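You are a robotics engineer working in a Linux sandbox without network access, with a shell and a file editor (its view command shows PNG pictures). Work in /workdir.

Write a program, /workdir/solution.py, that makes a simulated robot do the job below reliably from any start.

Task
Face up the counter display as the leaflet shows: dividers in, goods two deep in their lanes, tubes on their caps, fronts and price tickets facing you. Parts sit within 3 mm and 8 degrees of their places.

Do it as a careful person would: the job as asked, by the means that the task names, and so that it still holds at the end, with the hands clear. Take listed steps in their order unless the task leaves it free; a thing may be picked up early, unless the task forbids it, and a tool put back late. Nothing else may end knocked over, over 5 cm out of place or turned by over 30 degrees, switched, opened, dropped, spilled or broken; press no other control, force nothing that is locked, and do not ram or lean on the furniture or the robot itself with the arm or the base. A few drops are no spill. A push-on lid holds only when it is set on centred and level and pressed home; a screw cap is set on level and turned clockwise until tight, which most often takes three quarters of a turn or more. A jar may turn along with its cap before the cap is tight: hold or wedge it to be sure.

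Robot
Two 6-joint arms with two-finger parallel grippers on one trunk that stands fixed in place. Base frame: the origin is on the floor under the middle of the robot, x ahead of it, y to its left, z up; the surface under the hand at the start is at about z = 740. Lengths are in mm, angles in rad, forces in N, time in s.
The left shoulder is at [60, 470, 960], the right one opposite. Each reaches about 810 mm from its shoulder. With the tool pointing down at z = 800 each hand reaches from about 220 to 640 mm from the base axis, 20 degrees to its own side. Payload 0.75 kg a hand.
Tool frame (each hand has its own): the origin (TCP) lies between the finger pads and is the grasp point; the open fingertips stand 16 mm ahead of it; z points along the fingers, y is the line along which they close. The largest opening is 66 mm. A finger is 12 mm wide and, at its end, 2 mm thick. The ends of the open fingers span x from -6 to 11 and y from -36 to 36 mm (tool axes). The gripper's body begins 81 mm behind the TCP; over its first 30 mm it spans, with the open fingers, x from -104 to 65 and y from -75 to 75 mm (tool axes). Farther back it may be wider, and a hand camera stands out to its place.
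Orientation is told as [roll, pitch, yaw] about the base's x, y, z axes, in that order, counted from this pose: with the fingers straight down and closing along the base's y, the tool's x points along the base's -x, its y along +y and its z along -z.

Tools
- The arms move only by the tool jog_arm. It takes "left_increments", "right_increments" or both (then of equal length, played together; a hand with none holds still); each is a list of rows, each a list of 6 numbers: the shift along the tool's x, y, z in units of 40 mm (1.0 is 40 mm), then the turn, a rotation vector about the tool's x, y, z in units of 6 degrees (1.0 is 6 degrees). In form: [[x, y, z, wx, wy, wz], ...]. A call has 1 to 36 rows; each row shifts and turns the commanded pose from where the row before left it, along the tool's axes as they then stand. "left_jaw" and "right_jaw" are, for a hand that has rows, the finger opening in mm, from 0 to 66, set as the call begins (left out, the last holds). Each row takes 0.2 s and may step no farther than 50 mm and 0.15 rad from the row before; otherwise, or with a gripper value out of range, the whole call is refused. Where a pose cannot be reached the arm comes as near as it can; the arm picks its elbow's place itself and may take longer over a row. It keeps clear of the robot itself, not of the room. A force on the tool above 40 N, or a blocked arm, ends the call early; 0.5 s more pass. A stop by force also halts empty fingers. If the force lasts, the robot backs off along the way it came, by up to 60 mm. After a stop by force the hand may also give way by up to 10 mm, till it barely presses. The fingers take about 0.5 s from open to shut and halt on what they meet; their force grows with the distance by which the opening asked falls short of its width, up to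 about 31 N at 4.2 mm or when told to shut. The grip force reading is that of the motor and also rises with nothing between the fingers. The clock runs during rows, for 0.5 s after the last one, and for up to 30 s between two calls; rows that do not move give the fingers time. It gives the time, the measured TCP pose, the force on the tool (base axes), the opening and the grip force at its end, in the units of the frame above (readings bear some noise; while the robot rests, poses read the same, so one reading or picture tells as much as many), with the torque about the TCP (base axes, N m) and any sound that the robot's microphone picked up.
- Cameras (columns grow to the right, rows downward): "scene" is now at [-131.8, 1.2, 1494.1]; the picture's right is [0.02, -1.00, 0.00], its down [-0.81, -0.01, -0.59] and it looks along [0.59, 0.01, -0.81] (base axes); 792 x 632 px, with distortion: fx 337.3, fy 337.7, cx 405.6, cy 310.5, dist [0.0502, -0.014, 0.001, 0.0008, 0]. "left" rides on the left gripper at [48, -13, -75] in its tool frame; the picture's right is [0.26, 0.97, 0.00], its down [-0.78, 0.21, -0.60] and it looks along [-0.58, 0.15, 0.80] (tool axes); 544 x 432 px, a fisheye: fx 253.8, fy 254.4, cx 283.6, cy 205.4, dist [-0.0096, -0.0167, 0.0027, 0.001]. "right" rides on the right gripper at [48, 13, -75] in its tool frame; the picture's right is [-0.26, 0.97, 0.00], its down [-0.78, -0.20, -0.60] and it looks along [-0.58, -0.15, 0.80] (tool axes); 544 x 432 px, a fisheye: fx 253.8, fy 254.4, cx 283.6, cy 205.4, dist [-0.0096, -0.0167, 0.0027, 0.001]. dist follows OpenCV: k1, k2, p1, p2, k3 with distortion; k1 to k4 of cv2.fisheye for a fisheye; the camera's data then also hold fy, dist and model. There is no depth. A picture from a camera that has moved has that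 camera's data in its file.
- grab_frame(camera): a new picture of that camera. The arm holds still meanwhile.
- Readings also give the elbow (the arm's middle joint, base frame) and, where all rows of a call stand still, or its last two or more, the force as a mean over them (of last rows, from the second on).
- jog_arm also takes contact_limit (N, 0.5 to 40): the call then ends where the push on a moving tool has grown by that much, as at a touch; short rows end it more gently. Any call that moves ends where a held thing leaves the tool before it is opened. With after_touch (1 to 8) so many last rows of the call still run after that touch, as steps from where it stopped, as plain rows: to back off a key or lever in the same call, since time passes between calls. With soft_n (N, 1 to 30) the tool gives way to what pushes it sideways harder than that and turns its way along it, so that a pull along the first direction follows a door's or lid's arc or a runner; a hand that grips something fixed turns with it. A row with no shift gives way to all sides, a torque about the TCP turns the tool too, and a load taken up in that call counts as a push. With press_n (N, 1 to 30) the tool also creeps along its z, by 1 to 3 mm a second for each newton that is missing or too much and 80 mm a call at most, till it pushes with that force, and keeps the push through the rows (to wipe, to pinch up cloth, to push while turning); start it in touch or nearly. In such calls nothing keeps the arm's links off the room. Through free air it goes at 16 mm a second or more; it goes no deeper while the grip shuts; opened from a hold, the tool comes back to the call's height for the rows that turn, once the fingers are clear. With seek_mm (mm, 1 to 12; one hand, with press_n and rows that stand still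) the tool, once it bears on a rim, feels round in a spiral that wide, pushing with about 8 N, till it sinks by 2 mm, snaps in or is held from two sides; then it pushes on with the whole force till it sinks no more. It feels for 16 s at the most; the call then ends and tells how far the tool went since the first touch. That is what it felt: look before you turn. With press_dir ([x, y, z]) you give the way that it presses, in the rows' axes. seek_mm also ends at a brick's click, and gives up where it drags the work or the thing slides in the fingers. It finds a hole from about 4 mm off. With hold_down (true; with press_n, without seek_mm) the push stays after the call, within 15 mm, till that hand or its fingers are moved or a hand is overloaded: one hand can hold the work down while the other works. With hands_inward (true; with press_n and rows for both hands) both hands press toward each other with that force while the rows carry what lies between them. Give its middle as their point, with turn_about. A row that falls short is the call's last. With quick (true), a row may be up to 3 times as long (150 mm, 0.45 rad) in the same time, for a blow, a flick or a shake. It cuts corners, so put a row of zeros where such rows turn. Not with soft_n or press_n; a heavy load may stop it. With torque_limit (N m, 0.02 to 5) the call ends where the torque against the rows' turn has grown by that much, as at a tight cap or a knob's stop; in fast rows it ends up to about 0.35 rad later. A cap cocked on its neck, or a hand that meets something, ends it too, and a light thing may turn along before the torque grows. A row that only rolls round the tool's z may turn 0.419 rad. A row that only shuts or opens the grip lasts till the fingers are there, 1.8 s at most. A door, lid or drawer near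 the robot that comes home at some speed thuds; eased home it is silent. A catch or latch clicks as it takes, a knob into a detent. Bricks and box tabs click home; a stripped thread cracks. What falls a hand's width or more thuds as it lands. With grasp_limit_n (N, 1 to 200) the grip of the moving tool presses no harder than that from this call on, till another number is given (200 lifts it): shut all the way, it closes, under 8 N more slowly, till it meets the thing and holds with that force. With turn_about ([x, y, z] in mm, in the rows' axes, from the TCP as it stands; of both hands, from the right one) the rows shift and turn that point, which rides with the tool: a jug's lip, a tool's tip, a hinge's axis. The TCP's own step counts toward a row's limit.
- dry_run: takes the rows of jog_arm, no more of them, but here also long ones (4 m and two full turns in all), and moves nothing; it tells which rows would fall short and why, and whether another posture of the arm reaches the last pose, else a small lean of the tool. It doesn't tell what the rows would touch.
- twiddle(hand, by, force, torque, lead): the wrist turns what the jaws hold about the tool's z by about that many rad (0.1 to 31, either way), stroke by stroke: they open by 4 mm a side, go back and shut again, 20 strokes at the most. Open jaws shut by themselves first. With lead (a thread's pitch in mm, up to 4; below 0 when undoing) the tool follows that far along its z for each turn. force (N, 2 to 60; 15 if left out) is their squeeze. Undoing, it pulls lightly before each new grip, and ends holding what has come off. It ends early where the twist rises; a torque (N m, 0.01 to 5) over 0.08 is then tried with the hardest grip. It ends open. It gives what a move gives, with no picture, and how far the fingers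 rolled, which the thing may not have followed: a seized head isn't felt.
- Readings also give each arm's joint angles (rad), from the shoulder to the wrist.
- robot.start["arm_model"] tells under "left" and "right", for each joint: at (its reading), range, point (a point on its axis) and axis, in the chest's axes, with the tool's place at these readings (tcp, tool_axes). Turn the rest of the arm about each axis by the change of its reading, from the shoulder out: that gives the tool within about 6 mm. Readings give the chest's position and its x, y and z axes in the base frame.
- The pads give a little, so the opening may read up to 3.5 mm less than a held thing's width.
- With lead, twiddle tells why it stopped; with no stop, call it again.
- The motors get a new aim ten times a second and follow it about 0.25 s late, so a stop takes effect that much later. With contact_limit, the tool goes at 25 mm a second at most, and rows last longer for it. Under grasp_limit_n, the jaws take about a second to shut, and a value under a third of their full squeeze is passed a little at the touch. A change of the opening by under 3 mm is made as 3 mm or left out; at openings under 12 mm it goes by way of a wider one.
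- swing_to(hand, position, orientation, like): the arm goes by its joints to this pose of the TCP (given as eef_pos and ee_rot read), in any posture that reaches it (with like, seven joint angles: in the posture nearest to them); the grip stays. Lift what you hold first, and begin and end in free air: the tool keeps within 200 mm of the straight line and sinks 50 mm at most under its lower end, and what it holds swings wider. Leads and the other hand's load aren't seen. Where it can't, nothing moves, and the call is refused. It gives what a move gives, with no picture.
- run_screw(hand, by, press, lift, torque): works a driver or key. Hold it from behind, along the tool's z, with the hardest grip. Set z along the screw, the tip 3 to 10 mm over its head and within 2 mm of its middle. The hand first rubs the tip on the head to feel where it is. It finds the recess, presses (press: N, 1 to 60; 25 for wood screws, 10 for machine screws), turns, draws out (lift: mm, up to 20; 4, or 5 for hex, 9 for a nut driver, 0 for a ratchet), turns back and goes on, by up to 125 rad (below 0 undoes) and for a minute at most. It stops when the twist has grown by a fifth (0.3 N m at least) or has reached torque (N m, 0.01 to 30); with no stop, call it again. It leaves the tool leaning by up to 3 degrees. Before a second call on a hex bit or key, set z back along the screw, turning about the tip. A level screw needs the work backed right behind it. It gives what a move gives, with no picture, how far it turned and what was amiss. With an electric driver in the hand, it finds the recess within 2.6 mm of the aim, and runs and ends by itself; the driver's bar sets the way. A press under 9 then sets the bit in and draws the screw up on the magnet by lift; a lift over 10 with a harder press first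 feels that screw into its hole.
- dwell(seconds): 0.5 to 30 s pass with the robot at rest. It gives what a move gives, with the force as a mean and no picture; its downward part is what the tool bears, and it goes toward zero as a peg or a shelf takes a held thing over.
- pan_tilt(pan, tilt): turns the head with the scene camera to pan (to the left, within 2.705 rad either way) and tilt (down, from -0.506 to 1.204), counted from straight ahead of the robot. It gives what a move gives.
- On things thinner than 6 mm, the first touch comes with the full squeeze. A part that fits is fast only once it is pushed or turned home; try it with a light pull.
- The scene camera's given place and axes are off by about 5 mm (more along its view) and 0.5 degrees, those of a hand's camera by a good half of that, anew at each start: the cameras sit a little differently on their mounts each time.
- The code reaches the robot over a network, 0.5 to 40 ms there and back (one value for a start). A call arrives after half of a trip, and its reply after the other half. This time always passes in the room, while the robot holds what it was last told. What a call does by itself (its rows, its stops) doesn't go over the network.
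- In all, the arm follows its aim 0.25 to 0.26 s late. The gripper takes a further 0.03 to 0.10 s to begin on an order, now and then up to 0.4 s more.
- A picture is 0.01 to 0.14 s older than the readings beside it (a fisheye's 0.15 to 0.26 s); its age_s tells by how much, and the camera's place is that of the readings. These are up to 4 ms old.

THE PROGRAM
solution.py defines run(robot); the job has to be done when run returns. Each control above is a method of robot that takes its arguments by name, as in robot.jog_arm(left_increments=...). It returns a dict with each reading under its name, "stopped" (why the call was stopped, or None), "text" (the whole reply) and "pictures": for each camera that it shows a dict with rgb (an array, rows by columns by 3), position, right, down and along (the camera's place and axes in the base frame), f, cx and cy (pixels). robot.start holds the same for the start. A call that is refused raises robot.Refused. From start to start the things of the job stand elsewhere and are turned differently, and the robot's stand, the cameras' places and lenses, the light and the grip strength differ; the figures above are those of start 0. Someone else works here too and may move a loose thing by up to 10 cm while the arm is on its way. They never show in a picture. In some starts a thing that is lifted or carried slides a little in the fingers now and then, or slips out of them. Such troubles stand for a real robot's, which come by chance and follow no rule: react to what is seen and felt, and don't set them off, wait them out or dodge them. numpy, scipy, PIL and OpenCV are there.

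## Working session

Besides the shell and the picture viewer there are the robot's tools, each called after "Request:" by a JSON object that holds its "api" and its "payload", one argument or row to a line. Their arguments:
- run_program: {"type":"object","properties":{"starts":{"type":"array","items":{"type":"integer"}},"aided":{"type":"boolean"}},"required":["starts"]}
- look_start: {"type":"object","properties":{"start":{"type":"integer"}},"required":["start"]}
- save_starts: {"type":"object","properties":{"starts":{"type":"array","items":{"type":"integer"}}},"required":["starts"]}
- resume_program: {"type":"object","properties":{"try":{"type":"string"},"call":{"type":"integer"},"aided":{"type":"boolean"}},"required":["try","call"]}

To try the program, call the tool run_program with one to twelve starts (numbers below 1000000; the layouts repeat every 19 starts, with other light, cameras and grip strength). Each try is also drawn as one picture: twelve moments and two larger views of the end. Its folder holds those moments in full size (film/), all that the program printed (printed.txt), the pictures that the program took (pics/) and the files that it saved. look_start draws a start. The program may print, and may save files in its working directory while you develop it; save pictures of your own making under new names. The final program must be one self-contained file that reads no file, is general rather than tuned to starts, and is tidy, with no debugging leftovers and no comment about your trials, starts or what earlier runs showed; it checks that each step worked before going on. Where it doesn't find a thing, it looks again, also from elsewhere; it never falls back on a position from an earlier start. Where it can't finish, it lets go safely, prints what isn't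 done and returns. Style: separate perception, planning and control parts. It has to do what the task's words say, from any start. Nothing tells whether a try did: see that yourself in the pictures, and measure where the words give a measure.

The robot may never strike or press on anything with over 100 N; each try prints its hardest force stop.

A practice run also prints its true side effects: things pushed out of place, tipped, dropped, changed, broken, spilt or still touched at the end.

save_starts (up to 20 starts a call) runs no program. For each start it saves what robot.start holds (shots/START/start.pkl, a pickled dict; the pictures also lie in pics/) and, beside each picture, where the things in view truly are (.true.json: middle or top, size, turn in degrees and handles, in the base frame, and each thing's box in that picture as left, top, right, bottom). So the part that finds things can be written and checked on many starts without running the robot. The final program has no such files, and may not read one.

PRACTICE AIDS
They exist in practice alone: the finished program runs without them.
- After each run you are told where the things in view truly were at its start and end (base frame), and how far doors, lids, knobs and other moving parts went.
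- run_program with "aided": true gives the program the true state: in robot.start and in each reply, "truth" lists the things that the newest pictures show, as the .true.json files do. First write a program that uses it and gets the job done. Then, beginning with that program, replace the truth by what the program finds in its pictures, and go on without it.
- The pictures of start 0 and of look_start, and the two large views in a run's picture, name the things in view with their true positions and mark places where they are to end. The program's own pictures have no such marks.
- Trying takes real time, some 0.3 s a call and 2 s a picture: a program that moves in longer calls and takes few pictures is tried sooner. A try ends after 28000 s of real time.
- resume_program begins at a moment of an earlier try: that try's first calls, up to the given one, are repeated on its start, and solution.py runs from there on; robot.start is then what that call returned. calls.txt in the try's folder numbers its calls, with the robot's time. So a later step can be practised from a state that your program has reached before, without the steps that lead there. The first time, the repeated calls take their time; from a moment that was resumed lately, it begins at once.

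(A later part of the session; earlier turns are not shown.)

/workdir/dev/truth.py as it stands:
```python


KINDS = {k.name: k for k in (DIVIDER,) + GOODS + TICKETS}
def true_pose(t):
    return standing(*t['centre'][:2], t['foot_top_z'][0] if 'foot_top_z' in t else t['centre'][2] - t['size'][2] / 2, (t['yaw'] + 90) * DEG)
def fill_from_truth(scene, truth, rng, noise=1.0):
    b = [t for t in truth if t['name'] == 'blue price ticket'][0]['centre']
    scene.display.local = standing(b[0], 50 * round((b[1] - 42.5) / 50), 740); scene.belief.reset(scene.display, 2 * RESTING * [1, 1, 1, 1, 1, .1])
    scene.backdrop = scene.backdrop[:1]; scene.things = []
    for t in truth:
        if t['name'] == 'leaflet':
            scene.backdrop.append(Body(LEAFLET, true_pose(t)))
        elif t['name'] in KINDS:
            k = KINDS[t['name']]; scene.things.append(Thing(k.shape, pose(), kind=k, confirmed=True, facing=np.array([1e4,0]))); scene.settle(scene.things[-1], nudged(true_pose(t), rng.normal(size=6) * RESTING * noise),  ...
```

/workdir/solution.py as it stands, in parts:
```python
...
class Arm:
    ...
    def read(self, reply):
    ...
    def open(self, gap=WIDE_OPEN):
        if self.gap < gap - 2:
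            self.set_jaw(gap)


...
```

```bash
cd /workdir; cat src/g_arm.py src/h_rig.py
```

```text
# ======================================================================
# Control: one arm
# ======================================================================

SAG_PER_TORQUE = np.array([0.0, 2.85, 1.55, 11.0, 5.0, 0.0]) * 1e-3
SAG_PER_LOAD = np.array([0.0, 10.0, 8.0, 10.0, 10.0, 0.0]) * 1e-3
PLAY = np.array([3.0, 8.5, 6.0, 3.8, 3.8, 3.6]) * 1e-3
PLAY_PER_TORQUE = np.array([0.0, 1.4, 0.7, 0.0, 0.0, 0.0]) * 1e-3
SCATTER = np.array([0.7, 1.6, 1.8, 1.2, 1.5, 1.2]) * 1e-3
JOINT_SETS = np.array(list(itertools.product((0.0, 1.0), repeat=6))[1:])
MISS_WEIGHT = np.array([1.0, 1.0, 0.3, 22.0, 22.0, 40.0])
SHOULDER = np.eye(6)[1]
LEAST_BEND = 0.068
MOST_STRAIN = 22.0


class Trouble(Exception):
    """A step did not work as planned."""


class FellShort(Trouble):
    """An arm came to rest before the end of its rows, without having met anything."""


class Slipped(Trouble):
    """What a hand held has left its grip."""


class Stalled(Trouble):
    """An arm cannot raise what it holds."""


def off_straight(last, aims):
    """The aims, changed so that the wrist keeps off its straight posture or steps across it in one row."""
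    def bent(aim, angle):
        return np.r_[aim[:4], np.copysign(max(abs(angle), LEAST_BEND), angle), aim[5]]

    for aim in aims:
        if aim[4] * last[4] < 0:
            middle = last + (aim - last) * last[4] / (last[4] - aim[4])
            yield from (bent(middle, np.copysign(0, end[4])) for end in (last, aim))
        last = bent(aim, aim[4])
        yield last


class Arm:
    """Moves one arm through true postures, leading its motors by their errors, sag and friction."""

    def __init__(self, robot, sense):
        self.robot, self.sense = robot, sense
        self.hand, self.model = sense.name, sense.model
        self.drift, self.aim = np.zeros(6), None
        self.read(robot.start)

    @property
    def q(self):
        return self.sense.q

    @property
    def pose(self):
        return self.sense.body.pose

    def read(self, reply):
        turned = Rotation.from_euler("xyz", reply[f"{self.hand}_ee_rot"]).as_matrix()
        self.reading = pose(turned @ TOOL_DOWN, reply[f"{self.hand}_eef_pos"])
        self.gap = float(reply[f"{self.hand}_finger_gap"])
        q = np.delete(np.array(reply[f"{self.hand}_joint angles"], float), 2)
        weight = np.array([1, 1, 1, 120, 120, 120])[:, None]
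        slope = self.model.jacobian(q) * weight
        miss = difference(self.reading, self.model.tool(q)) * weight[:, 0]
        self.sense.motors = q + np.linalg.solve(slope.T @ slope + 3000 * np.eye(6), slope.T @ miss)
        self.sense.body.shape = hand_shape(round(self.gap))
        self.sense.update()
        if reply.get("stopped"):
            self.aim = None
            raise (Slipped if "left the tool" in reply["stopped"] else Trouble)(f"the {self.hand} arm was stopped: {reply['stopped']}")
        if "out of reach" in reply["text"]:
            self.aim = None
            raise FellShort(f"the {self.hand} arm did not get there")

    def sag(self, q):
        """How far the joints rest beyond their aim in the middle of their play."""
        own, loaded = self.model.torques(q), self.model.torques(q, self.sense.payload)
        return SAG_PER_TORQUE * own + SAG_PER_LOAD * (loaded - own) + self.drift

    def play(self, q):
        """How far an aim may stray either way before friction lets the joint follow."""
        return PLAY + PLAY_PER_TORQUE * np.abs(self.model.torques(q, self.sense.payload))

    def rest(self):
        """The present aim; after a stop it is set anew where the motors are."""
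        if self.aim is None:
            with suppress(Trouble):
                self.swing(self.sense.motors - self.sag(self.sense.motors))
        return self.sense.motors if self.aim is None else self.aim

    def strain(self):
        """How far the tool is held above the height at which its aim would leave it in free air."""
        motors = self.sense.motors
        return (self.model.tool(motors) - self.model.tool(self.rest() + self.sag(motors)))[2, 3]

    def jog(self, aims, **options):
        """Send motor aims as rows of tool increments, and give the arm time to settle."""
        rows, self.aim = [], self.rest()
        for aim in off_straight(self.aim, aims + 2 * aims[-1:]):
            for count in itertools.count(1):
                poses = self.model.tool(np.linspace(self.aim, aim, count + 1))
                steps = inverse(poses[:-1]) @ poses[1:]
                steps = np.c_[steps[:, :3, 3], turn_vector(steps[:, :3, :3])]
                if np.all(np.linalg.norm(steps.reshape(-1, 2, 3), axis=2) < (48, 0.145)):
                    break
            rows += (steps / np.repeat([40, 6 * DEG], 3)).tolist()
            self.aim = aim
        for first in range(0, len(rows), 36):
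            self.read(self.robot.jog_arm(**{f"{self.hand}_increments": rows[first:first + 36]}, **options))

    def swing(self, aim):
        goal = self.model.tool(aim)
        try:
            reply = self.robot.swing_to(
                hand=self.hand, position=goal[:3, 3].tolist(), like=np.insert(aim, 2, 0).tolist(),
                orientation=Rotation.from_matrix(goal[:3, :3] @ TOOL_DOWN).as_euler("xyz").tolist())
        except self.robot.Refused as refusal:
            raise Trouble(f"the {self.hand} arm cannot go there: {refusal}") from None
        self.aim = aim
        self.read(reply)

    def follow(self, postures):
        """Pass through postures, one a row, and rest in the middle of the joints' play."""
        rest = self.rest()
        offset = rest - self.sense.motors + self.sag(self.sense.motors)
        start, aims, way = self.sense.motors, [], np.zeros(6)
        last = start.copy()
        for q in map(self.sense.motors_for, postures):
            moves = np.abs(q - last) > 8e-4
            way[moves], last[moves] = np.sign(q - last)[moves], q[moves]
            middle = q - self.sag(q) + offset * np.exp(-np.linalg.norm(q - start) / 0.06)
            if not aims:
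                aims.append(rest + way * self.play(q))
            aims.append(middle + way * self.play(q))
        self.jog(aims + [aims[-1], middle])
        return np.abs(way) * (self.sense.motors - q)

    def slide(self, *poses, step=8.0):
        """Move the tool along straight lines through poses."""
        path = [self.q]
        for goal in poses:
            line = self.model.line(path[-1], goal, step)
            if line is None:
                raise Trouble(f"the {self.hand} arm cannot follow a straight line there")
            path += list(line)
        self.follow(path[1:])

    def travel(self, postures):
        """Go straight from posture to posture."""
        for goal in postures:
            start = self.q
            tools = self.model.tool(np.linspace(start, goal, 20))
            steps = inverse(tools[:-1]) @ tools[1:]
            count = 2 + int(max(np.linalg.norm(steps[:, :3, 3], axis=1).sum() / 35,
                                np.linalg.norm(turn_vector(steps[:, :3, :3]), axis=1).sum() / 0.11,
                                np.abs(goal - start).max() / 0.15))
            part = np.arange(1, count + 1) / count
            miss = self.follow(start + (part - np.sin(2 * np.pi * part) / 20)[:, None] * (goal - start))
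            self.drift += 0.08 * np.clip(miss, -0.02, 0.02)

    def miss(self, goal, point, height=0.0):
        """How far a point of the tool is from where the goal pose has it, and what each joint does to that.

        With a height, the point is to hover that high, such that the shoulder alone would lower it there.
        """
        at = transform(self.pose, point)
        slope = self.model.jacobian(self.q, at)
        miss, mix = np.r_[transform(goal, point) - at, difference(goal, self.pose)[3:]], np.eye(6)
        if height:
            mix[:, 2] = -slope[:, 1] / slope[2, 1]
            mix[2, 2] = 1
        mix *= MISS_WEIGHT[:, None]
        return mix @ miss + height * MISS_WEIGHT * np.eye(6)[2], mix @ slope

    def trim(self, goal, point, within, height=0.0, tries=8):
        """Edge toward a goal, each time with the few joints that promise to end nearest."""
        for _ in range(tries):
            miss, slope = self.miss(goal, point, height)
            if np.linalg.norm(miss) < within:
                break
            slopes = slope * JOINT_SETS[:, None, :]
            steps = np.linalg.solve(np.swapaxes(slopes, 1, 2) @ slopes + 300 * np.eye(6), (miss @ slopes)[..., None])[..., 0]
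            left = np.sum((steps @ slope.T - miss) ** 2, 1) + np.sum((slopes * SCATTER) ** 2, (1, 2))
            step = 0.85 * steps[np.argmin(left)]
            middle = self.rest() + step
            self.jog([middle + 0.85 * np.sign(step) * self.play(self.q)] * 2 + [middle])
            if self.strain() > MOST_STRAIN:
                self.aim = None
                raise Trouble(f"the {self.hand} hand is held up by something")

    def lower(self, distance, point):
        """Lower a point of the tool, or raise it, with the shoulder alone."""
        step = -distance / self.model.jacobian(self.q, transform(self.pose, point))[2, 1] * SHOULDER
        start, lead = self.rest(), np.sign(step) * self.play(self.q)
        self.jog(list(np.linspace(start, start + step, 2 + int(abs(distance) / 3)) + lead) + [start + step + lead, start + step])

    def set_jaw(self, gap):
        self.jog([self.rest()] * 2, **{f"{self.hand}_jaw": float(gap)})

    def open(self, gap=WIDE_OPEN):
        if self.gap < gap - 2:
            self.set_jaw(gap)


# ======================================================================
# Control: travelling and looking
# ======================================================================

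PARK = np.array([-0.6, -0.6, 1.9, 0.0, 1.5, 0.0])
HEAD_POSES = ((0.0, 0.9), (0.25, 0.8), (-0.25, 0.8), (0.0, 1.05))
SEARCH_POINTS = ((290, 120), (290, -120), (110, 300), (110, -300), (-60, 150), (-60, -150), (330, 350), (330, -350),
                 (20, 480), (20, -480), (160, 0))


class Rig:
    """Both arms and all cameras: takes the arms through free air and keeps the scene up to date."""

    def __init__(self, robot):
        self.robot, self.rng = robot, np.random.default_rng(0)
        self.scene = Scene()
        self.finder, self.planner = Finder(self.scene), Planner(self.scene, self.rng)
        self.arms = {sense.name: Arm(robot, sense) for sense in self.scene.hands}
        self.head = None
        self.search_points = itertools.cycle(SEARCH_POINTS)
        for hand, arm in self.arms.items():
            arm.sense.find_mount(robot.start["pictures"][hand], arm.reading)

    def other(self, arm):
        return next(other for other in self.arms.values() if other is not arm)

    def mover(self, arm, but=()):
        held = [thing for thing in self.scene.things if thing.carrier is arm.sense.body]
        load = (held[0].kind.cloud, held[0].local) if held else ()
        return Mover(arm.model, self.scene.bodies(but=[*held, *but]) + self.other(arm).sense.bodies(), arm.gap, *load)

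    def route(self, arm, goal):
        """A free way to a posture; it passes above all things if both its ends are that high."""
        mover = self.mover(arm)
        high = replace(mover, bodies=mover.bodies + [Body(ANY_THING, self.scene.table.pose)])
        for option in ([high] if high.clearance(np.array([arm.q, goal])).min() > 15 else []) + [mover]:
            route = option.route(arm.q, goal, self.rng)
            if route is not None:
                return route
        raise Trouble(f"the {arm.hand} arm finds no free way")

    def go(self, arm, q):
        """Travel to a posture, with the other arm out of the way."""
        self.park(self.other(arm))
        self.travel(arm, q)

    def post_watcher(self, arm, thing, visit):
        """Send the other hand to where it can watch a visit; gives its sense, or None if there is no such place."""
        other = self.other(arm)
        q = self.planner.lookout(other.sense, arm.sense, thing, visit)
        if q is not None:
            with suppress(Trouble):
                self.travel(other, q)
                other.open()
                return other.sense
            self.park(other)
        return None

    def park(self, *arms):
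        for arm in arms or self.arms.values():
            if np.abs(arm.q - PARK).max() > 0.15:
                self.travel(arm, PARK)

    def travel(self, arm, q):
        for _ in range(3):
            with suppress(FellShort):
                return arm.travel(self.route(arm, q))
        raise Trouble(f"the {arm.hand} arm does not get there")

    def withdraw(self, arm):
        """Draw a hand back or up from among the things, along the roomiest straight line."""
        back = -arm.pose[:3, 2]
        tools = [shifted(arm.pose, length * unit(way)) for length in (90, 45) for way in (back, 2 * back + UP, back + 2 * UP, UP)]
        tool = self.mover(arm).roomiest(arm.q, tools)
        if tool is not None:
            with suppress(Trouble):
                arm.slide(tool)

    def picture(self, camera):
        return View(self.robot.grab_frame(camera=camera)["pictures"][camera])

    def look(self, sense, **options):
        """Learn from a new picture; gives for each body that should show how well it does."""
        arms = [body for hand in self.scene.hands if hand is not sense for body in hand.bodies()]
        return self.finder.look(sense, self.picture(sense.name), arms, **options)

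    def inspect(self, point, distance=280.0, azimuth=None, suspect=None):
        """Look at a point from above all things, with the hand that gets there most easily."""
        for arm in sorted(self.arms.values(), key=lambda arm: np.linalg.norm(arm.pose[:2, 3] - point[:2])):
            q = self.planner.vantage(arm.sense, point, distance, azimuth)
            if q is not None:
                with suppress(Trouble):
                    self.go(arm, q)
                    arm.open()
                    return self.look(arm.sense, suspect=suspect, thorough=True)
        return {}

    def survey(self):
        """Find the display, let each hand learn its errors there, and take stock of the table."""
        self.park()
        for pan, tilt in HEAD_POSES:
            self.robot.pan_tilt(pan=pan, tilt=tilt)
            view = self.picture("scene")
            self.head = HeadSense(view, self.scene.belief)
            if self.finder.find_display(self.head, view):
                break
        else:
            raise Trouble("the display is not to be seen")
        for arm in self.arms.values():
            q = self.planner.vantage(arm.sense, transform(self.scene.display.pose, (100, 0, 30)), 330)
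            if q is not None:
                self.go(arm, q)
                self.look(arm.sense)
        self.finder.look(self.head, view, thorough=True)
        self.head.learns = False

    def find_all(self):
        """Look from one place after another until every thing is found, and which way it faces is clear."""
        for _ in range(len(STOCK) * LOOKS_AROUND):
            unsure = [thing for thing in self.scene.things if thing.place is None and not is_sure(thing)
                      and thing.looks < LOOKS_AROUND + (thing.missing or is_doubtful(thing)) * len(SEARCH_POINTS)]
            if not unsure:
                break
            thing = min(unsure, key=lambda thing: (
                thing.missing, min(np.linalg.norm(thing.centre - arm.pose[:3, 3]) for arm in self.arms.values())))
            count, thing.looks = thing.looks, thing.looks + 1
            if count < LOOKS_AROUND and not thing.missing:
                self.inspect(thing.centre, 280, yaw_of(thing.pose) + np.pi * count if 0 < count < 3 else None, thing)
            elif count == 0:
                self.park()
                self.look(self.head, thorough=True)
            elif count < LOOKS_AROUND and thing.pose[2, 3] > 0:
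                self.inspect(thing.centre, 330, (count - 2) * 1.2)
            else:
                self.inspect(transform(self.scene.display.pose, (*next(self.search_points), 60)), 330)
```

```bash
cd /workdir; export OMP_NUM_THREADS=1 OPENBLAS_NUM_THREADS=1; cat dev/bx.sh; head -30 dev/fake.py; (timeout 500 python dev/fake.py 3 2>&1 | tail -15)
```

```text
#!/bin/bash
cd /workdir; cat src/*.py dev/rec.py "${@/#/dev/}" > solution.py
import sys; exec(open('/workdir/dev/lib.py').read()); os.chdir('/tmp')
exec(open('/workdir/dev/rec.py').read()); exec(open('/workdir/dev/spy.py').read())
SAG_PER_TORQUE*=0; SAG_PER_LOAD*=0; PLAY*=0; PLAY_PER_TORQUE*=0
class Fake:
    class Refused(Exception): pass
    def __init__(s, st, risk):
        s.start=pickle.load(open(f'/workdir/shots/{st}/start.pkl','rb')); tr={}; s.risk=risk; s.rng=np.random.default_rng(st)
        for c in ('scene','left','right'):
            for t in json.load(open(f'/workdir/shots/{st}/pics/000_{c}.true.json'))['things']: tr[(t['name'],*t['centre'])]=t
        s.truth=list(tr.values()); s.K={h:Kinematics(h) for h in SIDES}
        s.q={h:np.delete(np.array(s.start[h+'_joint angles']),2) for h in SIDES}; s.t=0; s.gap={h:66. for h in SIDES}; s.carry=None
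    def reply(s,stop=None):
        r={'stopped':stop,'t':s.t,'text':''}
        for h in s.q:
            q=s.q[h]; T=s.K[h].tool(q); c=s.carry
            if c and c.arm.hand==h and c.thing.carrier and c.goal is not None and s.gap[h]==0:
                if s.key is not c.goal: s.key=c.goal; s.local=c.thing.local
                foot=(T@s.local)[:3,3]; d=c.goal.pose[2,3]-foot[2]
                if d>0 and np.linalg.norm(foot[:2]-c.goal.pose[:2,3])<30: T=shifted(T,d*UP); o=s.K[h].solve(T); q=o[np.argmin(np.abs(o-q).max(1))]
            r[h+'_eef_pos']=T[:3,3]; r[h+'_ee_rot']=Rotation.from_matrix(T[:3,:3]@TOOL_DOWN).as_euler('xyz'); r[h+'_joint angles']=np.insert(q,2,0); r[h+'_finger_gap']=s.gap[h] or s.width; r[h+'_grasp_force']=0
        return r
    key=None
    def swing_to(s,hand,position,orientation,like): s.q[hand]=np.delete(np.array(like),2); s.t+=1.5; return s.reply()
    def jog_arm(s,**kw):
        stop=None
        for h in s.q:
            if kw.get(h+'_jaw')==0: s.width=s.carry.hop.grasp.width*(s.rng.random()>s.risk*3)
            s.gap[h]=kw.get(h+'_jaw',s.gap[h])
            for row in kw.get(h+'_increments',[]):
                row=np.array(row); T=s.K[h].tool(s.q[h])@pose(turn(row[3:]*6*DEG),row[:3]*40); o=s.K[h].solve(T); s.q[h]=o[np.argmin(np.abs(o-s.q[h]).max(1))]; s.t+=.2
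Trying anew, for the right arm finds no free way.
The display is faced up.
END calls 515 hops 23 t 1501 real 66 cpu 67 MB 216
```

```bash
cd /workdir; cp -r src old/src_028; cat src/*.py > solution.py; python -c "import ast;ast.parse(open('solution.py').read())"; wc solution.py; ls runs/027_start62 runs | head -60; df -h /workdir | tail -1
```

```text
  2799  16710 140251 solution.py
runs:
002_start11
003_start7
004_start18
005_start0
006_start2
007_start2
008_start2
009_start2
010_start2
011_start2
012_start2
013_start2
014_start0
014_start1
014_start2
014_start3
014_start4
014_start5
014_start6
014_start7
014_start8
014_start9
015_start0
015_start2
015_start3
016_start0
017_start0
017_start2
017_start3
017_start4
017_start5
018_start0
018_start2
018_start3
018_start4
018_start5
019_start0
019_start2
019_start3
019_start4
019_start5
020_start1
020_start3
020_start4
020_start5
020_start6
021_start26
021_start27
021_start28
021_start29
021_start30
022_start31
022_start32
022_start33
022_start34
022_start35
022_start36
022_start37
022_start38
/dev/vda        252G   20G   62G  24% /
```

Request:
{"api": "run_program", "payload": {
  "starts": [70,71,72,73,74,75,76,77]
}}

```text
start 70: the program ran to its end; ended at 2127 s after 935 calls; force stops 0; side effects: none; picture: runs/028_start70/film.png
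truly, at the start (base frame, mm): lane divider middle [455.0, 200.0, 767.0], turned -17.0 degrees; lane divider middle [328.0, 69.0, 767.0], turned -31.0 degrees; lane divider middle [370.0, -185.0, 767.0], turned 178.0 degrees; orange tube middle [525.0, 474.0, 835.0], turned 123.0 degrees; orange tube middle [559.0, -200.0, 835.0], turned -109.0 degrees; orange price ticket middle [408.0, -77.0, 770.0], turned -90.0 degrees; navy tube middle [379.0, -327.0, 840.0], turned 45.0 degrees; navy tube middle [583.0, 269.0, 840.0], turned -125.0 degrees; blue price ticket middle [408.0, 93.0, 770.0], turned -90.0 degrees; white tube middle [682.0, 285.0, 825.0], turned -162.0 degrees; white tube middle [496.0, -311.0, 825.0], turned 21.0 degrees; white price ticket middle [408.0, 178.0, 770.0], turned -90.0 degrees; green serum box middle [538.0, -462.0, 807.0], turned -175.0 degrees; green serum box middle [346.0, 481.0, 807.0], turned -149.0 degrees; green price ticket middle [408.0, 8.0, 770.0], turned -90.0 degrees
truly, at the end (base frame, mm): lane divider middle [576.0, 50.0, 787.0], turned 90.0 degrees; lane divider middle [576.0, 130.0, 787.0], turned -90.0 degrees; lane divider middle [575.0, -30.0, 787.0], turned -90.0 degrees; orange tube middle [602.0, 170.0, 865.0], turned -89.0 degrees; orange tube middle [543.0, 169.0, 865.0], turned -90.0 degrees; orange price ticket middle [490.0, 170.0, 784.0], turned -90.0 degrees; navy tube middle [545.0, 89.0, 870.0], turned -88.0 degrees; navy tube middle [601.0, 90.0, 870.0], turned -90.0 degrees; blue price ticket middle [490.0, 91.0, 784.0], turned -90.0 degrees; white tube middle [545.0, 10.0, 855.0], turned -90.0 degrees; white tube middle [599.0, 11.0, 855.0], turned -94.0 degrees; white price ticket middle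 [490.0, 11.0, 784.0], turned -90.0 degrees; green serum box middle [602.0, -70.0, 837.0], turned -90.0 degrees; green serum box middle [544.0, -70.0, 837.0], turned -90.0 degrees; green price ticket middle [490.0, -70.0, 784.0], turned -90.0 degrees
Trying anew, for the left arm was stopped: stopped in row 14 (left hand): the held thing left the tool; the commanded pose is now the measured one.
Trying anew, for the white tube has moved.
The display is faced up.

start 71: the program ran to its end; ended at 2140 s after 974 calls; force stops 0; side effects: none; picture: runs/028_start71/film.png
truly, at the start (base frame, mm): lane divider middle [536.0, 406.0, 767.0], turned 130.0 degrees; lane divider middle [291.0, 82.0, 767.0], turned 25.0 degrees; lane divider middle [365.0, -164.0, 767.0], turned -166.0 degrees; orange tube middle [353.0, 437.0, 835.0], turned -172.0 degrees; orange tube middle [621.0, -229.0, 835.0], turned 38.0 degrees; orange price ticket middle [358.0, -27.0, 770.0], turned -90.0 degrees; navy tube middle [498.0, -350.0, 840.0], turned -27.0 degrees; navy tube middle [285.0, 573.0, 840.0], turned 114.0 degrees; blue price ticket middle [358.0, 143.0, 770.0], turned -90.0 degrees; white tube middle [698.0, 303.0, 825.0], turned 32.0 degrees; white tube middle [643.0, -80.0, 825.0], turned -113.0 degrees; white price ticket middle [358.0, 228.0, 770.0], turned -90.0 degrees; green serum box middle [360.0, -301.0, 807.0], turned 75.0 degrees; green serum box middle [482.0, 584.0, 807.0], turned 166.0 degrees; green price ticket middle [358.0, 58.0, 770.0], turned -90.0 degrees
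truly, at the end (base frame, mm): lane divider middle [526.0, 180.0, 787.0], turned 90.0 degrees; lane divider middle [526.0, 100.0, 787.0], turned -90.0 degrees; lane divider middle [526.0, 21.0, 787.0], turned -90.0 degrees; orange tube middle [550.0, 220.0, 865.0], turned -91.0 degrees; orange tube middle [494.0, 219.0, 865.0], turned -89.0 degrees; orange price ticket middle [440.0, 220.0, 784.0], turned -90.0 degrees; navy tube middle [496.0, 140.0, 870.0], turned -90.0 degrees; navy tube middle [551.0, 140.0, 870.0], turned -91.0 degrees; blue price ticket middle [440.0, 141.0, 784.0], turned -90.0 degrees; white tube middle [550.0, 60.0, 855.0], turned -89.0 degrees; white tube middle [494.0, 60.0, 855.0], turned -90.0 degrees; white price ticket middle [440.0, 61.0, 784.0], turned -90.0 degrees; green serum box middle [494.0, -19.0, 837.0], turned -90.0 degrees; green serum box middle [551.0, -19.0, 837.0], turned -90.0 degrees; green price ticket middle [440.0, -19.0, 784.0], turned -90.0 degrees
The display is faced up.

start 72: the program ran to its end; ended at 2126 s after 975 calls; force stops 0; side effects: none; picture: runs/028_start72/film.png
truly, at the start (base frame, mm): lane divider middle [290.0, 235.0, 767.0], turned 151.0 degrees; lane divider middle [285.0, -36.0, 767.0], turned 151.0 degrees; lane divider middle [407.0, 75.0, 767.0], turned 6.0 degrees; orange tube middle [609.0, 348.0, 835.0], turned -36.0 degrees; orange tube middle [640.0, -167.0, 835.0], turned 59.0 degrees; orange price ticket middle [358.0, -27.0, 770.0], turned -90.0 degrees; navy tube middle [370.0, -192.0, 840.0], turned 68.0 degrees; navy tube middle [608.0, 479.0, 840.0], turned 30.0 degrees; blue price ticket middle [358.0, 143.0, 770.0], turned -90.0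 degrees; white tube middle [444.0, 414.0, 825.0], turned -75.0 degrees; white tube middle [638.0, -2.0, 825.0], turned 75.0 degrees; white price ticket middle [358.0, 228.0, 770.0], turned -90.0 degrees; green serum box middle [352.0, -297.0, 807.0], turned 145.0 degrees; green serum box middle [420.0, 512.0, 807.0], turned -89.0 degrees; green price ticket middle [358.0, 58.0, 770.0], turned -90.0 degrees
truly, at the end (base frame, mm): lane divider middle [525.0, 100.0, 787.0], turned 90.0 degrees; lane divider middle [526.0, 180.0, 787.0], turned -90.0 degrees; lane divider middle [525.0, 20.0, 787.0], turned 90.0 degrees; orange tube middle [551.0, 220.0, 865.0], turned -90.0 degrees; orange tube middle [494.0, 219.0, 865.0], turned -90.0 degrees; orange price ticket middle [440.0, 220.0, 784.0], turned -90.0 degrees; navy tube middle [494.0, 140.0, 870.0], turned -90.0 degrees; navy tube middle [549.0, 141.0, 870.0], turned -90.0 degrees; blue price ticket middle [440.0, 140.0, 784.0], turned -90.0 degrees; white tube middle [550.0, 59.0, 855.0], turned -91.0 degrees; white tube middle [494.0, 60.0, 855.0], turned -90.0 degrees; white price ticket middle [440.0, 61.0, 784.0], turned -90.0 degrees; green serum box middle [551.0, -20.0, 837.0], turned -90.0 degrees; green serum box middle [494.0, -20.0, 837.0], turned -90.0 degrees; green price ticket middle [440.0, -20.0, 784.0], turned -90.0 degrees
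The display is faced up.

start 73: the program ran to its end; ended at 2385 s after 1079 calls; force stops 0; side effects: none; picture: runs/028_start73/film.png
truly, at the start (base frame, mm): lane divider middle [298.0, 219.0, 767.0], turned 6.0 degrees; lane divider middle [322.0, -135.0, 767.0], turned 115.0 degrees; lane divider middle [444.0, -175.0, 767.0], turned 133.0 degrees; orange tube middle [314.0, 369.0, 835.0], turned -160.0 degrees; orange tube middle [596.0, -304.0, 835.0], turned 139.0 degrees; orange price ticket middle [358.0, -27.0, 770.0], turned -90.0 degrees; navy tube middle [570.0, -151.0, 840.0], turned 98.0 degrees; navy tube middle [460.0, 425.0, 840.0], turned -9.0 degrees; blue price ticket middle [358.0, 143.0, 770.0], turned -90.0 degrees; white tube middle [680.0, 372.0, 825.0], turned 145.0 degrees; white tube middle [299.0, -284.0, 825.0], turned 45.0 degrees; white price ticket middle [358.0, 228.0, 770.0], turned -90.0 degrees; green serum box middle [394.0, -301.0, 807.0], turned 141.0 degrees; green serum box middle [410.0, 513.0, 807.0], turned 157.0 degrees; green price ticket middle [358.0, 58.0, 770.0], turned -90.0 degrees
truly, at the end (base frame, mm): lane divider middle [526.0, 180.0, 787.0], turned -90.0 degrees; lane divider middle [526.0, 100.0, 787.0], turned -90.0 degrees; lane divider middle [526.0, 20.0, 787.0], turned -90.0 degrees; orange tube middle [550.0, 219.0, 865.0], turned -90.0 degrees; orange tube middle [495.0, 220.0, 865.0], turned -89.0 degrees; orange price ticket middle [440.0, 221.0, 784.0], turned -90.0 degrees; navy tube middle [496.0, 140.0, 870.0], turned -90.0 degrees; navy tube middle [550.0, 140.0, 870.0], turned -90.0 degrees; blue price ticket middle [440.0, 140.0, 784.0],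 turned -90.0 degrees; white tube middle [549.0, 59.0, 855.0], turned -90.0 degrees; white tube middle [492.0, 59.0, 855.0], turned -90.0 degrees; white price ticket middle [441.0, 60.0, 784.0], turned -90.0 degrees; green serum box middle [551.0, -19.0, 837.0], turned -89.0 degrees; green serum box middle [494.0, -21.0, 837.0], turned -89.0 degrees; green price ticket middle [440.0, -19.0, 784.0], turned -90.0 degrees
The display is faced up.

start 74: the program ran to its end; ended at 2238 s after 1030 calls; force stops 0; side effects: none; picture: runs/028_start74/film.png
truly, at the start (base frame, mm): lane divider middle [312.0, 258.0, 767.0], turned 19.0 degrees; lane divider middle [430.0, -134.0, 767.0], turned 138.0 degrees; lane divider middle [401.0, 97.0, 767.0], turned -4.0 degrees; orange tube middle [341.0, 373.0, 835.0], turned -106.0 degrees; orange tube middle [529.0, -292.0, 835.0], turned 121.0 degrees; orange price ticket middle [358.0, -28.0, 770.0], turned -90.0 degrees; navy tube middle [683.0, -354.0, 840.0], turned 24.0 degrees; navy tube middle [329.0, 500.0, 840.0], turned -40.0 degrees; blue price ticket middle [358.0, 142.0, 770.0], turned -90.0 degrees; white tube middle [716.0, 352.0, 825.0], turned -56.0 degrees; white tube middle [316.0, -196.0, 825.0], turned 19.0 degrees; white price ticket middle [358.0, 227.0, 770.0], turned -90.0 degrees; green serum box middle [400.0, -285.0, 807.0], turned -122.0 degrees; green serum box middle [504.0, 530.0, 807.0], turned 113.0 degrees; green price ticket middle [358.0, 57.0, 770.0], turned -90.0 degrees; leaflet middle [749.0, 49.0, 873.0], turned -108.0 degrees
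truly, at the end (base frame, mm): lane divider middle [526.0, 180.0, 787.0], turned 90.0 degrees; lane divider middle [525.0, 20.0, 787.0], turned -90.0 degrees; lane divider middle [526.0, 100.0, 787.0], turned -90.0 degrees; orange tube middle [550.0, 219.0, 865.0], turned -89.0 degrees; orange tube middle [493.0, 219.0, 865.0], turned -89.0 degrees; orange price ticket middle [440.0, 220.0, 784.0], turned -90.0 degrees; navy tube middle [493.0, 139.0, 870.0], turned -90.0 degrees; navy tube middle [548.0, 140.0, 870.0], turned -90.0 degrees; blue price ticket middle [440.0, 140.0, 784.0], turned -90.0 degrees; white tube middle [550.0, 60.0, 855.0], turned -90.0 degrees; white tube middle [494.0, 60.0, 855.0], turned -91.0 degrees; white price ticket middle [440.0, 60.0, 784.0], turned -90.0 degrees; green serum box middle [551.0, -20.0, 837.0], turned -90.0 degrees; green serum box middle [495.0, -20.0, 837.0], turned -90.0 degrees; green price ticket middle [440.0, -21.0, 784.0], turned -90.0 degrees
The display is faced up.

start 75: the program ran to its end; ended at 1734 s after 804 calls; force stops 0; side effects: none; picture: runs/028_start75/film.png
truly, at the start (base frame, mm): lane divider middle [274.0, -5.0, 767.0], turned -168.0 degrees; lane divider middle [284.0, -185.0, 767.0], turned 22.0 degrees; lane divider middle [497.0, -513.0, 767.0], turned -11.0 degrees; orange tube middle [524.0, 86.0, 835.0], turned 6.0 degrees; orange tube middle [340.0, -585.0, 835.0], turned 46.0 degrees; orange price ticket middle [358.0, -278.0, 770.0], turned -90.0 degrees; navy tube middle [540.0, -412.0, 840.0], turned -7.0 degrees; navy tube middle [377.0, 185.0, 840.0], turned 25.0 degrees; blue price ticket middle [358.0, -108.0, 770.0], turned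 -90.0 degrees; white tube middle [629.0, 65.0, 825.0], turned -135.0 degrees; white tube middle [422.0, -396.0, 825.0], turned -141.0 degrees; white price ticket middle [358.0, -23.0, 770.0], turned -90.0 degrees; green serum box middle [285.0, -397.0, 807.0], turned -105.0 degrees; green serum box middle [352.0, 339.0, 807.0], turned 106.0 degrees; green price ticket middle [358.0, -193.0, 770.0], turned -90.0 degrees
truly, at the end (base frame, mm): lane divider middle [526.0, -150.0, 787.0], turned 90.0 degrees; lane divider middle [526.0, -69.0, 787.0], turned 90.0 degrees; lane divider middle [525.0, -231.0, 787.0], turned 90.0 degrees; orange tube middle [550.0, -32.0, 865.0], turned -90.0 degrees; orange tube middle [493.0, -29.0, 865.0], turned -90.0 degrees; orange price ticket middle [440.0, -29.0, 784.0], turned -90.0 degrees; navy tube middle [552.0, -110.0, 870.0], turned -90.0 degrees; navy tube middle [495.0, -110.0, 870.0], turned -89.0 degrees; blue price ticket middle [440.0, -110.0, 784.0], turned -90.0 degrees; white tube middle [494.0, -191.0, 855.0], turned -90.0 degrees; white tube middle [551.0, -189.0, 855.0], turned -90.0 degrees; white price ticket middle [440.0, -190.0, 784.0], turned -90.0 degrees; green serum box middle [551.0, -270.0, 837.0], turned -90.0 degrees; green serum box middle [494.0, -272.0, 837.0], turned -90.0 degrees; green price ticket middle [441.0, -271.0, 784.0], turned -90.0 degrees
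The display is faced up.

start 76: the program ran to its end; ended at 2100 s after 978 calls; force stops 0; side effects: none; picture: runs/028_start76/film.png
truly, at the start (base frame, mm): lane divider middle [340.0, 142.0, 767.0], turned -6.0 degrees; lane divider middle [328.0, -76.0, 767.0], turned 135.0 degrees; lane divider middle [402.0, -354.0, 767.0], turned -23.0 degrees; orange tube middle [466.0, 238.0, 835.0], turned 28.0 degrees; orange tube middle [606.0, -459.0, 835.0], turned -111.0 degrees; orange price ticket middle [408.0, -178.0, 770.0], turned -90.0 degrees; navy tube middle [506.0, -303.0, 840.0], turned -92.0 degrees; navy tube middle [384.0, 434.0, 840.0], turned -134.0 degrees; blue price ticket middle [408.0, -8.0, 770.0], turned -90.0 degrees; white tube middle [346.0, 316.0, 825.0], turned -166.0 degrees; white tube middle [499.0, -456.0, 825.0], turned 97.0 degrees; white price ticket middle [408.0, 77.0, 770.0], turned -90.0 degrees; green serum box middle [591.0, -327.0, 807.0], turned -168.0 degrees; green serum box middle [612.0, 288.0, 807.0], turned 22.0 degrees; green price ticket middle [408.0, -93.0, 770.0], turned -90.0 degrees
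truly, at the end (base frame, mm): lane divider middle [575.0, 30.0, 787.0], turned 90.0 degrees; lane divider middle [576.0, -130.0, 787.0], turned -90.0 degrees; lane divider middle [575.0, -49.0, 787.0], turned -90.0 degrees; orange tube middle [601.0, 69.0, 865.0], turned -89.0 degrees; orange tube middle [546.0, 70.0, 865.0], turned -89.0 degrees; orange price ticket middle [490.0, 69.0, 784.0], turned -90.0 degrees; navy tube middle [601.0, -9.0, 870.0], turned -89.0 degrees; navy tube middle [543.0, -11.0, 870.0], turned -91.0 degrees; blue price ticket middle [490.0, -10.0, 784.0], turned -90.0 degrees; white tube middle [544.0, -90.0, 855.0], turned -91.0 degrees; white tube middle [601.0, -90.0, 855.0], turned -90.0 degrees; white price ticket middle [490.0, -91.0, 784.0], turned -90.0 degrees; green serum box middle [600.0, -170.0, 837.0], turned -90.0 degrees; green serum box middle [545.0, -170.0, 837.0], turned -90.0 degrees; green price ticket middle [490.0, -171.0, 784.0], turned -90.0 degrees
The display is faced up.

start 77: the program ran to its end; ended at 2476 s after 1114 calls; force stops 0; side effects: none; picture: runs/028_start77/film.png
truly, at the start (base frame, mm): lane divider middle [330.0, 83.0, 767.0], turned 26.0 degrees; lane divider middle [450.0, -35.0, 767.0], turned 174.0 degrees; lane divider middle [346.0, -231.0, 767.0], turned 100.0 degrees; orange tube middle [614.0, 401.0, 835.0], turned 157.0 degrees; orange tube middle [713.0, -161.0, 835.0], turned 104.0 degrees; orange price ticket middle [408.0, -128.0, 770.0], turned -90.0 degrees; navy tube middle [520.0, -288.0, 840.0], turned -144.0 degrees; navy tube middle [447.0, 462.0, 840.0], turned 155.0 degrees; blue price ticket middle [408.0, 42.0, 770.0],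 turned -90.0 degrees; white tube middle [432.0, 263.0, 825.0], turned -160.0 degrees; white tube middle [337.0, -67.0, 825.0], turned -136.0 degrees; white price ticket middle [408.0, 127.0, 770.0], turned -90.0 degrees; green serum box middle [681.0, -467.0, 807.0], turned 57.0 degrees; green serum box middle [350.0, 395.0, 807.0], turned 176.0 degrees; green price ticket middle [408.0, -43.0, 770.0], turned -90.0 degrees
truly, at the end (base frame, mm): lane divider middle [576.0, -1.0, 787.0], turned 90.0 degrees; lane divider middle [576.0, 80.0, 787.0], turned -90.0 degrees; lane divider middle [576.0, -80.0, 787.0], turned -90.0 degrees; orange tube middle [602.0, 120.0, 865.0], turned -90.0 degrees; orange tube middle [545.0, 119.0, 865.0], turned -90.0 degrees; orange price ticket middle [490.0, 121.0, 784.0], turned -90.0 degrees; navy tube middle [602.0, 40.0, 870.0], turned -90.0 degrees; navy tube middle [543.0, 40.0, 870.0], turned -90.0 degrees; blue price ticket middle [490.0, 41.0, 784.0], turned -90.0 degrees; white tube middle [545.0, -40.0, 855.0], turned -90.0 degrees; white tube middle [600.0, -40.0, 855.0], turned -91.0 degrees; white price ticket middle [490.0, -41.0, 784.0], turned -90.0 degrees; green serum box middle [544.0, -119.0, 837.0], turned -90.0 degrees; green serum box middle [601.0, -119.0, 837.0], turned -90.0 degrees; green price ticket middle [490.0, -121.0, 784.0], turned -90.0 degrees
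Trying anew, for the left hand is held up by something.
The display is faced up.
```

```bash
cd /workdir; ls runs/028_start71; ls runs/028_start71/pics | head -5; ls runs/028_start71/pics | wc -l; ls runs/028_start71/film; head -c 900 runs/028_start71/calls.txt; cat dev/rec.py; cat dev/lib.py
```

```text
calls.txt
film
film.png
pics
printed.txt
solution.py
000_left.json
000_left.png
000_right.json
000_right.png
000_scene.json
726
00_0s.png
01_78s.png
02_177s.png
03_339s.png
04_588s.png
05_741s.png
06_930s.png
07_1179s.png
08_1492s.png
09_1663s.png
10_1859s.png
11_2140s.png
1 0.9 s swing_to
2 4.8 s jog_arm
3 5.5 s swing_to
4 11.3 s jog_arm
5 12.4 s pan_tilt
6 12.4 s grab_frame
7 18.4 s jog_arm
8 18.4 s grab_frame
9 23.7 s jog_arm
10 29.1 s jog_arm
11 29.1 s grab_frame
12 39.8 s jog_arm
13 39.8 s grab_frame
14 43.6 s jog_arm
15 43.7 s grab_frame
16 49.1 s jog_arm
17 49.1 s grab_frame
18 53.8 s jog_arm
19 56.9 s jog_arm
20 56.9 s grab_frame
21 61.6 s jog_arm
22 61.6 s grab_frame
23 66.4 s jog_arm
24 66.4 s grab_frame
25 69.8 s jog_arm
26 72.3 s jog_arm
27 72.3 s grab_frame
28 76.1 s jog_arm
29 78.2 s jog_arm
30 78.2 s grab_frame
31 81.4 s jog_arm
32 81.4 s grab_frame
33 87.3 s jog_arm
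34 92.4 s jog_arm
35 92.4 s grab_frame
36 95.9 s jog_arm
37 96.0 s grab_frame
38 100.6 s jog_arm
39 100.6 s grab_frame
40 105.4 s jog_arm
41 111.1 s jog_arm
42 115.7 s jog_arm
43 115.7 s grab_frame
44 116.3 s grab_frame
45 119.6 s jog_arm
46 119.6 s grab_frame
47 122.7 s jog_arm

class Recorder:
    def __init__(self, robot):
        self._r, self.log, self.start, self.Refused = robot, [], robot.start, robot.Refused
        self.notes = []
    def __getattr__(self, name):
        f = getattr(self._r, name)
        def call(**kw):
            e = dict(name=name, kw=kw); self.log.append(e)
            try: e['reply'] = f(**kw)
            except self.Refused as x:
                e['refused'] = str(x); print('REFUSED', name, x); raise
            if e['reply'].get('stopped'): print('STOPPED', len(self.log), name, e['reply']['stopped'])
            r = e['reply']
            if r.get('pictures'):
                e['reply'] = dict(r, pictures={})
                for c, p in r['pictures'].items():
                    with open('pics.bin', 'ab') as f_: at = f_.tell(); f_.write(np.ascontiguousarray(p['rgb'], np.uint8).tobytes())
                    e['reply']['pictures'][c] = dict(p, rgb=(at, p['rgb'].shape))
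            return r
        return call
    def note(self, **kw):
        self.notes.append(dict(call=len(self.log), **kw))
    def save(self):
        import pickle
        pickle.dump(dict(start=self.start, log=self.log, notes=self.notes), open('log.pkl', 'wb'))
np.set_printoptions(precision=2, suppress=True, linewidth=170)
import glob, pickle, json, time, os
for _f in sorted(glob.glob('/workdir/src/*.py')): exec(compile(open(_f).read(), _f, 'exec'))
np.set_printoptions(precision=2, suppress=True, linewidth=170)
def load(run):
    run=glob.glob(f'/workdir/runs/{run:03d}_*')[0] if isinstance(run,int) else run if run[0]=='/' else '/workdir/runs/'+run
    L=pickle.load(open(run+'/log.pkl','rb'))
    if os.path.exists(run+'/pics.bin'):
        mm=np.memmap(run+'/pics.bin',np.uint8,'r')
        for e in L['log']:
            for p in e.get('reply',{}).get('pictures',{}).values(): at,sh=p['rgb']; p['rgb']=mm[at:at+np.prod(sh)].reshape(sh)
    return L
def tile(ims,name,n=3):
    ims=list(ims)
    while len(ims)%n: ims.append(np.zeros_like(ims[0]))
    cv2.imwrite('/workdir/v/'+name,np.vstack([np.hstack(ims[i:i+n]) for i in range(0,len(ims),n)]))
def overlay(view,sets,scale=2):
    im=cv2.resize(np.clip(view.rgb[:,:,::-1]*view.gain[::-1],0,255).astype(np.uint8),None,fx=scale,fy=scale,interpolation=cv2.INTER_CUBIC)
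    for e in sets:
        px=view.pixels(transform(e.body.pose,e.points))
        for i,p in enumerate(px):
            c=(0,255,255)
            if e.found is not None:
                r=abs((p-e.found[i])@e.normals[i]); c=(0,220,0) if r<1.2*e.noise[i] and e.weight[i]>.3 else (0,0,255) if e.weight[i]>.3 else (255,0,255)
            cv2.circle(im,tuple(np.rint(((p+.5)*scale-.5)*8).astype(int)),8,c,-1,cv2.LINE_AA,3)
    return im
def show(view,tracked,bodies,scale=2,reach=2):
    sets=[expected_edges(view,b,bodies) for b in tracked]
    for e in sets: match_edges(view,e,reach*e.noise)
    return overlay(view,sets,scale)
def read_pose(r,h): return pose(Rotation.from_euler('xyz',r[h+'_ee_rot']).as_matrix()@TOOL_DOWN,r[h+'_eef_pos'])
def upright(view,at,fov=60,size=(260,400),im=None):
    eye=view.pose[:3,3]; z=unit(np.array(at)-eye); x=unit(np.cross(z,UP)); y=np.cross(z,x); f=size[1]/2/np.tan(fov*DEG/2)
    u,v=np.meshgrid(np.arange(size[0])-size[0]/2,np.arange(size[1])-size[1]/2)
    px=view.pixels(eye+u[...,None]*x+v[...,None]*y+f*z)
    return np.clip(view.sample(px)[:,:,::-1],0,255).astype(np.uint8).copy()
fm=lambda v,k=1:' '.join('%6.1f'%(x*k) for x in v)
exec(open('/workdir/dev/truth.py').read())
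def replay(L,call):
    n=[n for n in L['notes'] if n['kind']=='pic' and n['call']==call][0]
    v=View(L['log'][call-1]['reply']['pictures'][n['hand']]); v.pose=n['camera']; v.gain=n['gain']
    B=[Body(DISPLAY,n['display'])]+[Body(KINDS[k].shape,p) for k,p,m in n['things'] if not m]
    al=B+[Body(TABLE,n['display'])]+([Body(hand_shape(round(n['gap'])),n['tool'])] if n['hand']!='scene' else [])
    for h,(q,g) in n.get('arms',{}).items():
        if h!=n['hand']: al=[Kinematics(h).body(q),Body(hand_shape(round(g)),Kinematics(h).tool(q))]+al
    return v,B,al
def pics(run,calls,n=3,scale=1,name='a.png',dots=True):
    L=load(run); ims=[]
    for c in calls:
        v,B,al=replay(L,c); im=show(v,B if dots else [],al,scale); im=cv2.resize(im,(int(544*scale),int(432*scale))); cv2.putText(im,str(c),(4,22),0,.7,(0,255,255),2); ims.append(im)
    tile(ims,name,n)
def calls(run,a,b):
    L=load(run)
    for i in range(a,b+1):
        e=L['log'][i-1]; r=e.get('reply',{}); h=e['kw'].get('hand') or e['kw'].get('camera') or [k for k in e['kw'] if 'incr' in k][0].split('_')[0]
        if e['name']=='grab_frame': print(i,'pic'); continue
        if not r: print(i,e); continue
        print(i,e['name'][:5],h[0],len(e['kw'].get(h+'_increments',[])),e['kw'].get(h+'_jaw',''),'pos',fm(r[h+'_eef_pos']),'rot',fm(r[h+'_ee_rot'],57.3),'F',fm(r[h+'_force']),'gap',r[h+'_finger_gap'],r[h+'_grasp_force'],r['stopped'] or '',r.get('sound',''))
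def truth_at(L,call):
    tr=[]
    for e in L['log'][:call][::-1]:
        if 'reply' in e and e['name']=='grab_frame': return e['reply']['truth']
def single(L,call,name,near,spread=3,fix=None):
    v,B,al=replay(L,call); D=B[0]; b=min([b for b in B if b.shape is KINDS[name].shape],key=lambda b:np.linalg.norm((inverse(D.pose)@b.pose)[:2,3]-near[:2]))
    c0=v.pose; b0=D.pose@standing(*near); hand=al[-1]; m=inverse(c0)@hand.pose
    if fix: fix(B)
    def place(x): v.pose=nudged(c0,x[:6]); hand.local=v.pose@m; b.local=nudged(b0,x[6:])
    f=align([(v,[D,b],al)],place,np.diag(np.r_[1.5,1.5,1.5,.005,.005,.005,RESTING*spread]**2),0,(2,1,.4,0,0))
    return f,v,b,D,al
def plot(series,size=(320,260),title=''):
    im=np.full((size[1],size[0],3),255,np.uint8); P=np.vstack([np.c_[x,y] for x,y in series]); lo,hi=P.min(0),P.max(0); sp=np.maximum(hi-lo,1e-6); lo=lo-.08*sp; sp=sp*1.16
    to=lambda p:np.rint(np.c_[(p[:,0]-lo[0])/sp[0]*size[0],size[1]-(p[:,1]-lo[1])/sp[1]*size[1]]).astype(np.int32)
    for k in (0,1):
        st=10**np.floor(np.log10(sp[k]/3)); st*=[1,2,5][int(np.searchsorted([2,5],sp[k]/3/st))]
        for v in np.arange(np.ceil(lo[k]/st),(lo[k]+sp[k])/st)*st:
            p=np.array([lo,lo+sp]); p[:,k]=v; a,b=to(p); cv2.line(im,tuple(a),tuple(b),(220,220,220)); cv2.putText(im,'%g'%round(v,4),(int(a[0])+1,int(a[1])-2),0,.35,(90,90,90))
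    for (x,y),c in zip(series,[(200,0,0),(0,0,220),(0,150,0),(0,140,220),(160,0,160),(0,0,0)]*5):
        p=to(np.c_[x,y]); cv2.polylines(im,[p],False,c,1,cv2.LINE_AA)
        for q in p: cv2.circle(im,tuple(q),2,c,-1)
    cv2.putText(im,title,(60,14),0,.5,(0,0,0)); cv2.rectangle(im,(0,0),size,(0,0,0)); return im
def frames(s):
    L=load(glob.glob('/workdir/runs/01[45]_start%d'%s)[0]); return L,[(e['kw']['camera'],e['reply']) for e in L['log'] if e['name']=='grab_frame']
def events(run,thr=3):
    """truth changes of things that are far from both hands"""
    L=load('/workdir/runs/'+run); prev={}; tcp={h:np.array(L['start'][h+'_eef_pos']) for h in SIDES}; gap={h:66 for h in SIDES}; jaw=dict(gap); last=[]
    known=[dict(t) for t in L['start']['truth']]
    for i,e in enumerate(L['log'],1):
        r=e.get('reply',{})
        for h in SIDES:
            if h+'_eef_pos' in r: tcp[h]=np.array(r[h+'_eef_pos'])
            jaw[h]=e['kw'].get(h+'_jaw',jaw[h])
        if r.get('sound'): print(i,'SOUND',r['sound'])
        todo=[]; free=list(known)
        for t in r.get('truth',[]):
            m=[k for k in free if k['name']==t['name'] and np.linalg.norm(np.subtract(k['centre'],t['centre']))<thr and abs(k['tilt']-t['tilt'])<4 and abs(wrap(k['yaw']-t['yaw'],360))<5]
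            if m: free=[k for k in free if k is not m[0]]
            else: todo.append(t)
        for t in todo:
            m=[k for k in free if k['name']==t['name']]
            if not m: known.append(dict(t)); continue
            k=min(m,key=lambda k:np.linalg.norm(np.subtract(k['centre'],t['centre']))-1e3*k.get('held',0))
            held=any(jaw[h]==0 and np.linalg.norm(tcp[h]-t['centre'])<115 for h in SIDES)
            if not held and not k.get('held'): print(i,e['name'][:4],t['name'],k['centre'],k['yaw'],k['tilt'],'->',t['centre'],t['yaw'],t['tilt'],'| tcp',*[np.round(tcp[h]) for h in SIDES])
            k.update(t); k['held']=held
    return L
def full(L,n):
    v,B,al=replay(L,n['call']); lf=[t for t in L['start'].get('truth',[])+[t for e in L['log'][:60] for t in e.get('reply',{}).get('truth',[])] if t['name']=='leaflet']
    return v,B,al+[Body(CARTONS,n['display']),ROBOT_BASE]+[Body(LEAFLET,true_pose(t)) for t in lf[:1]]
def scene_at(L,call):
    n=[n for n in L['notes'] if n['kind']=='pic' and n['call']<=call][-1]; v,B,al=full(L,n)
    sc=Scene(); sc.display.local=n['display']; sc.backdrop+=[a for a in al if a.shape is LEAFLET]
    for t,(k,p,m) in zip(sc.things,n['things']):
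        t.local=p; t.missing=m; t.confirmed=True
        for pl in PLACES:
            if pl.kind is t.kind and np.linalg.norm(sc.where(pl)[:3,3]-p[:3,3])<8: t.place=pl
    for h in sc.hands: h.motors=n['arms'][h.name][0]; h.update()
    return sc
```

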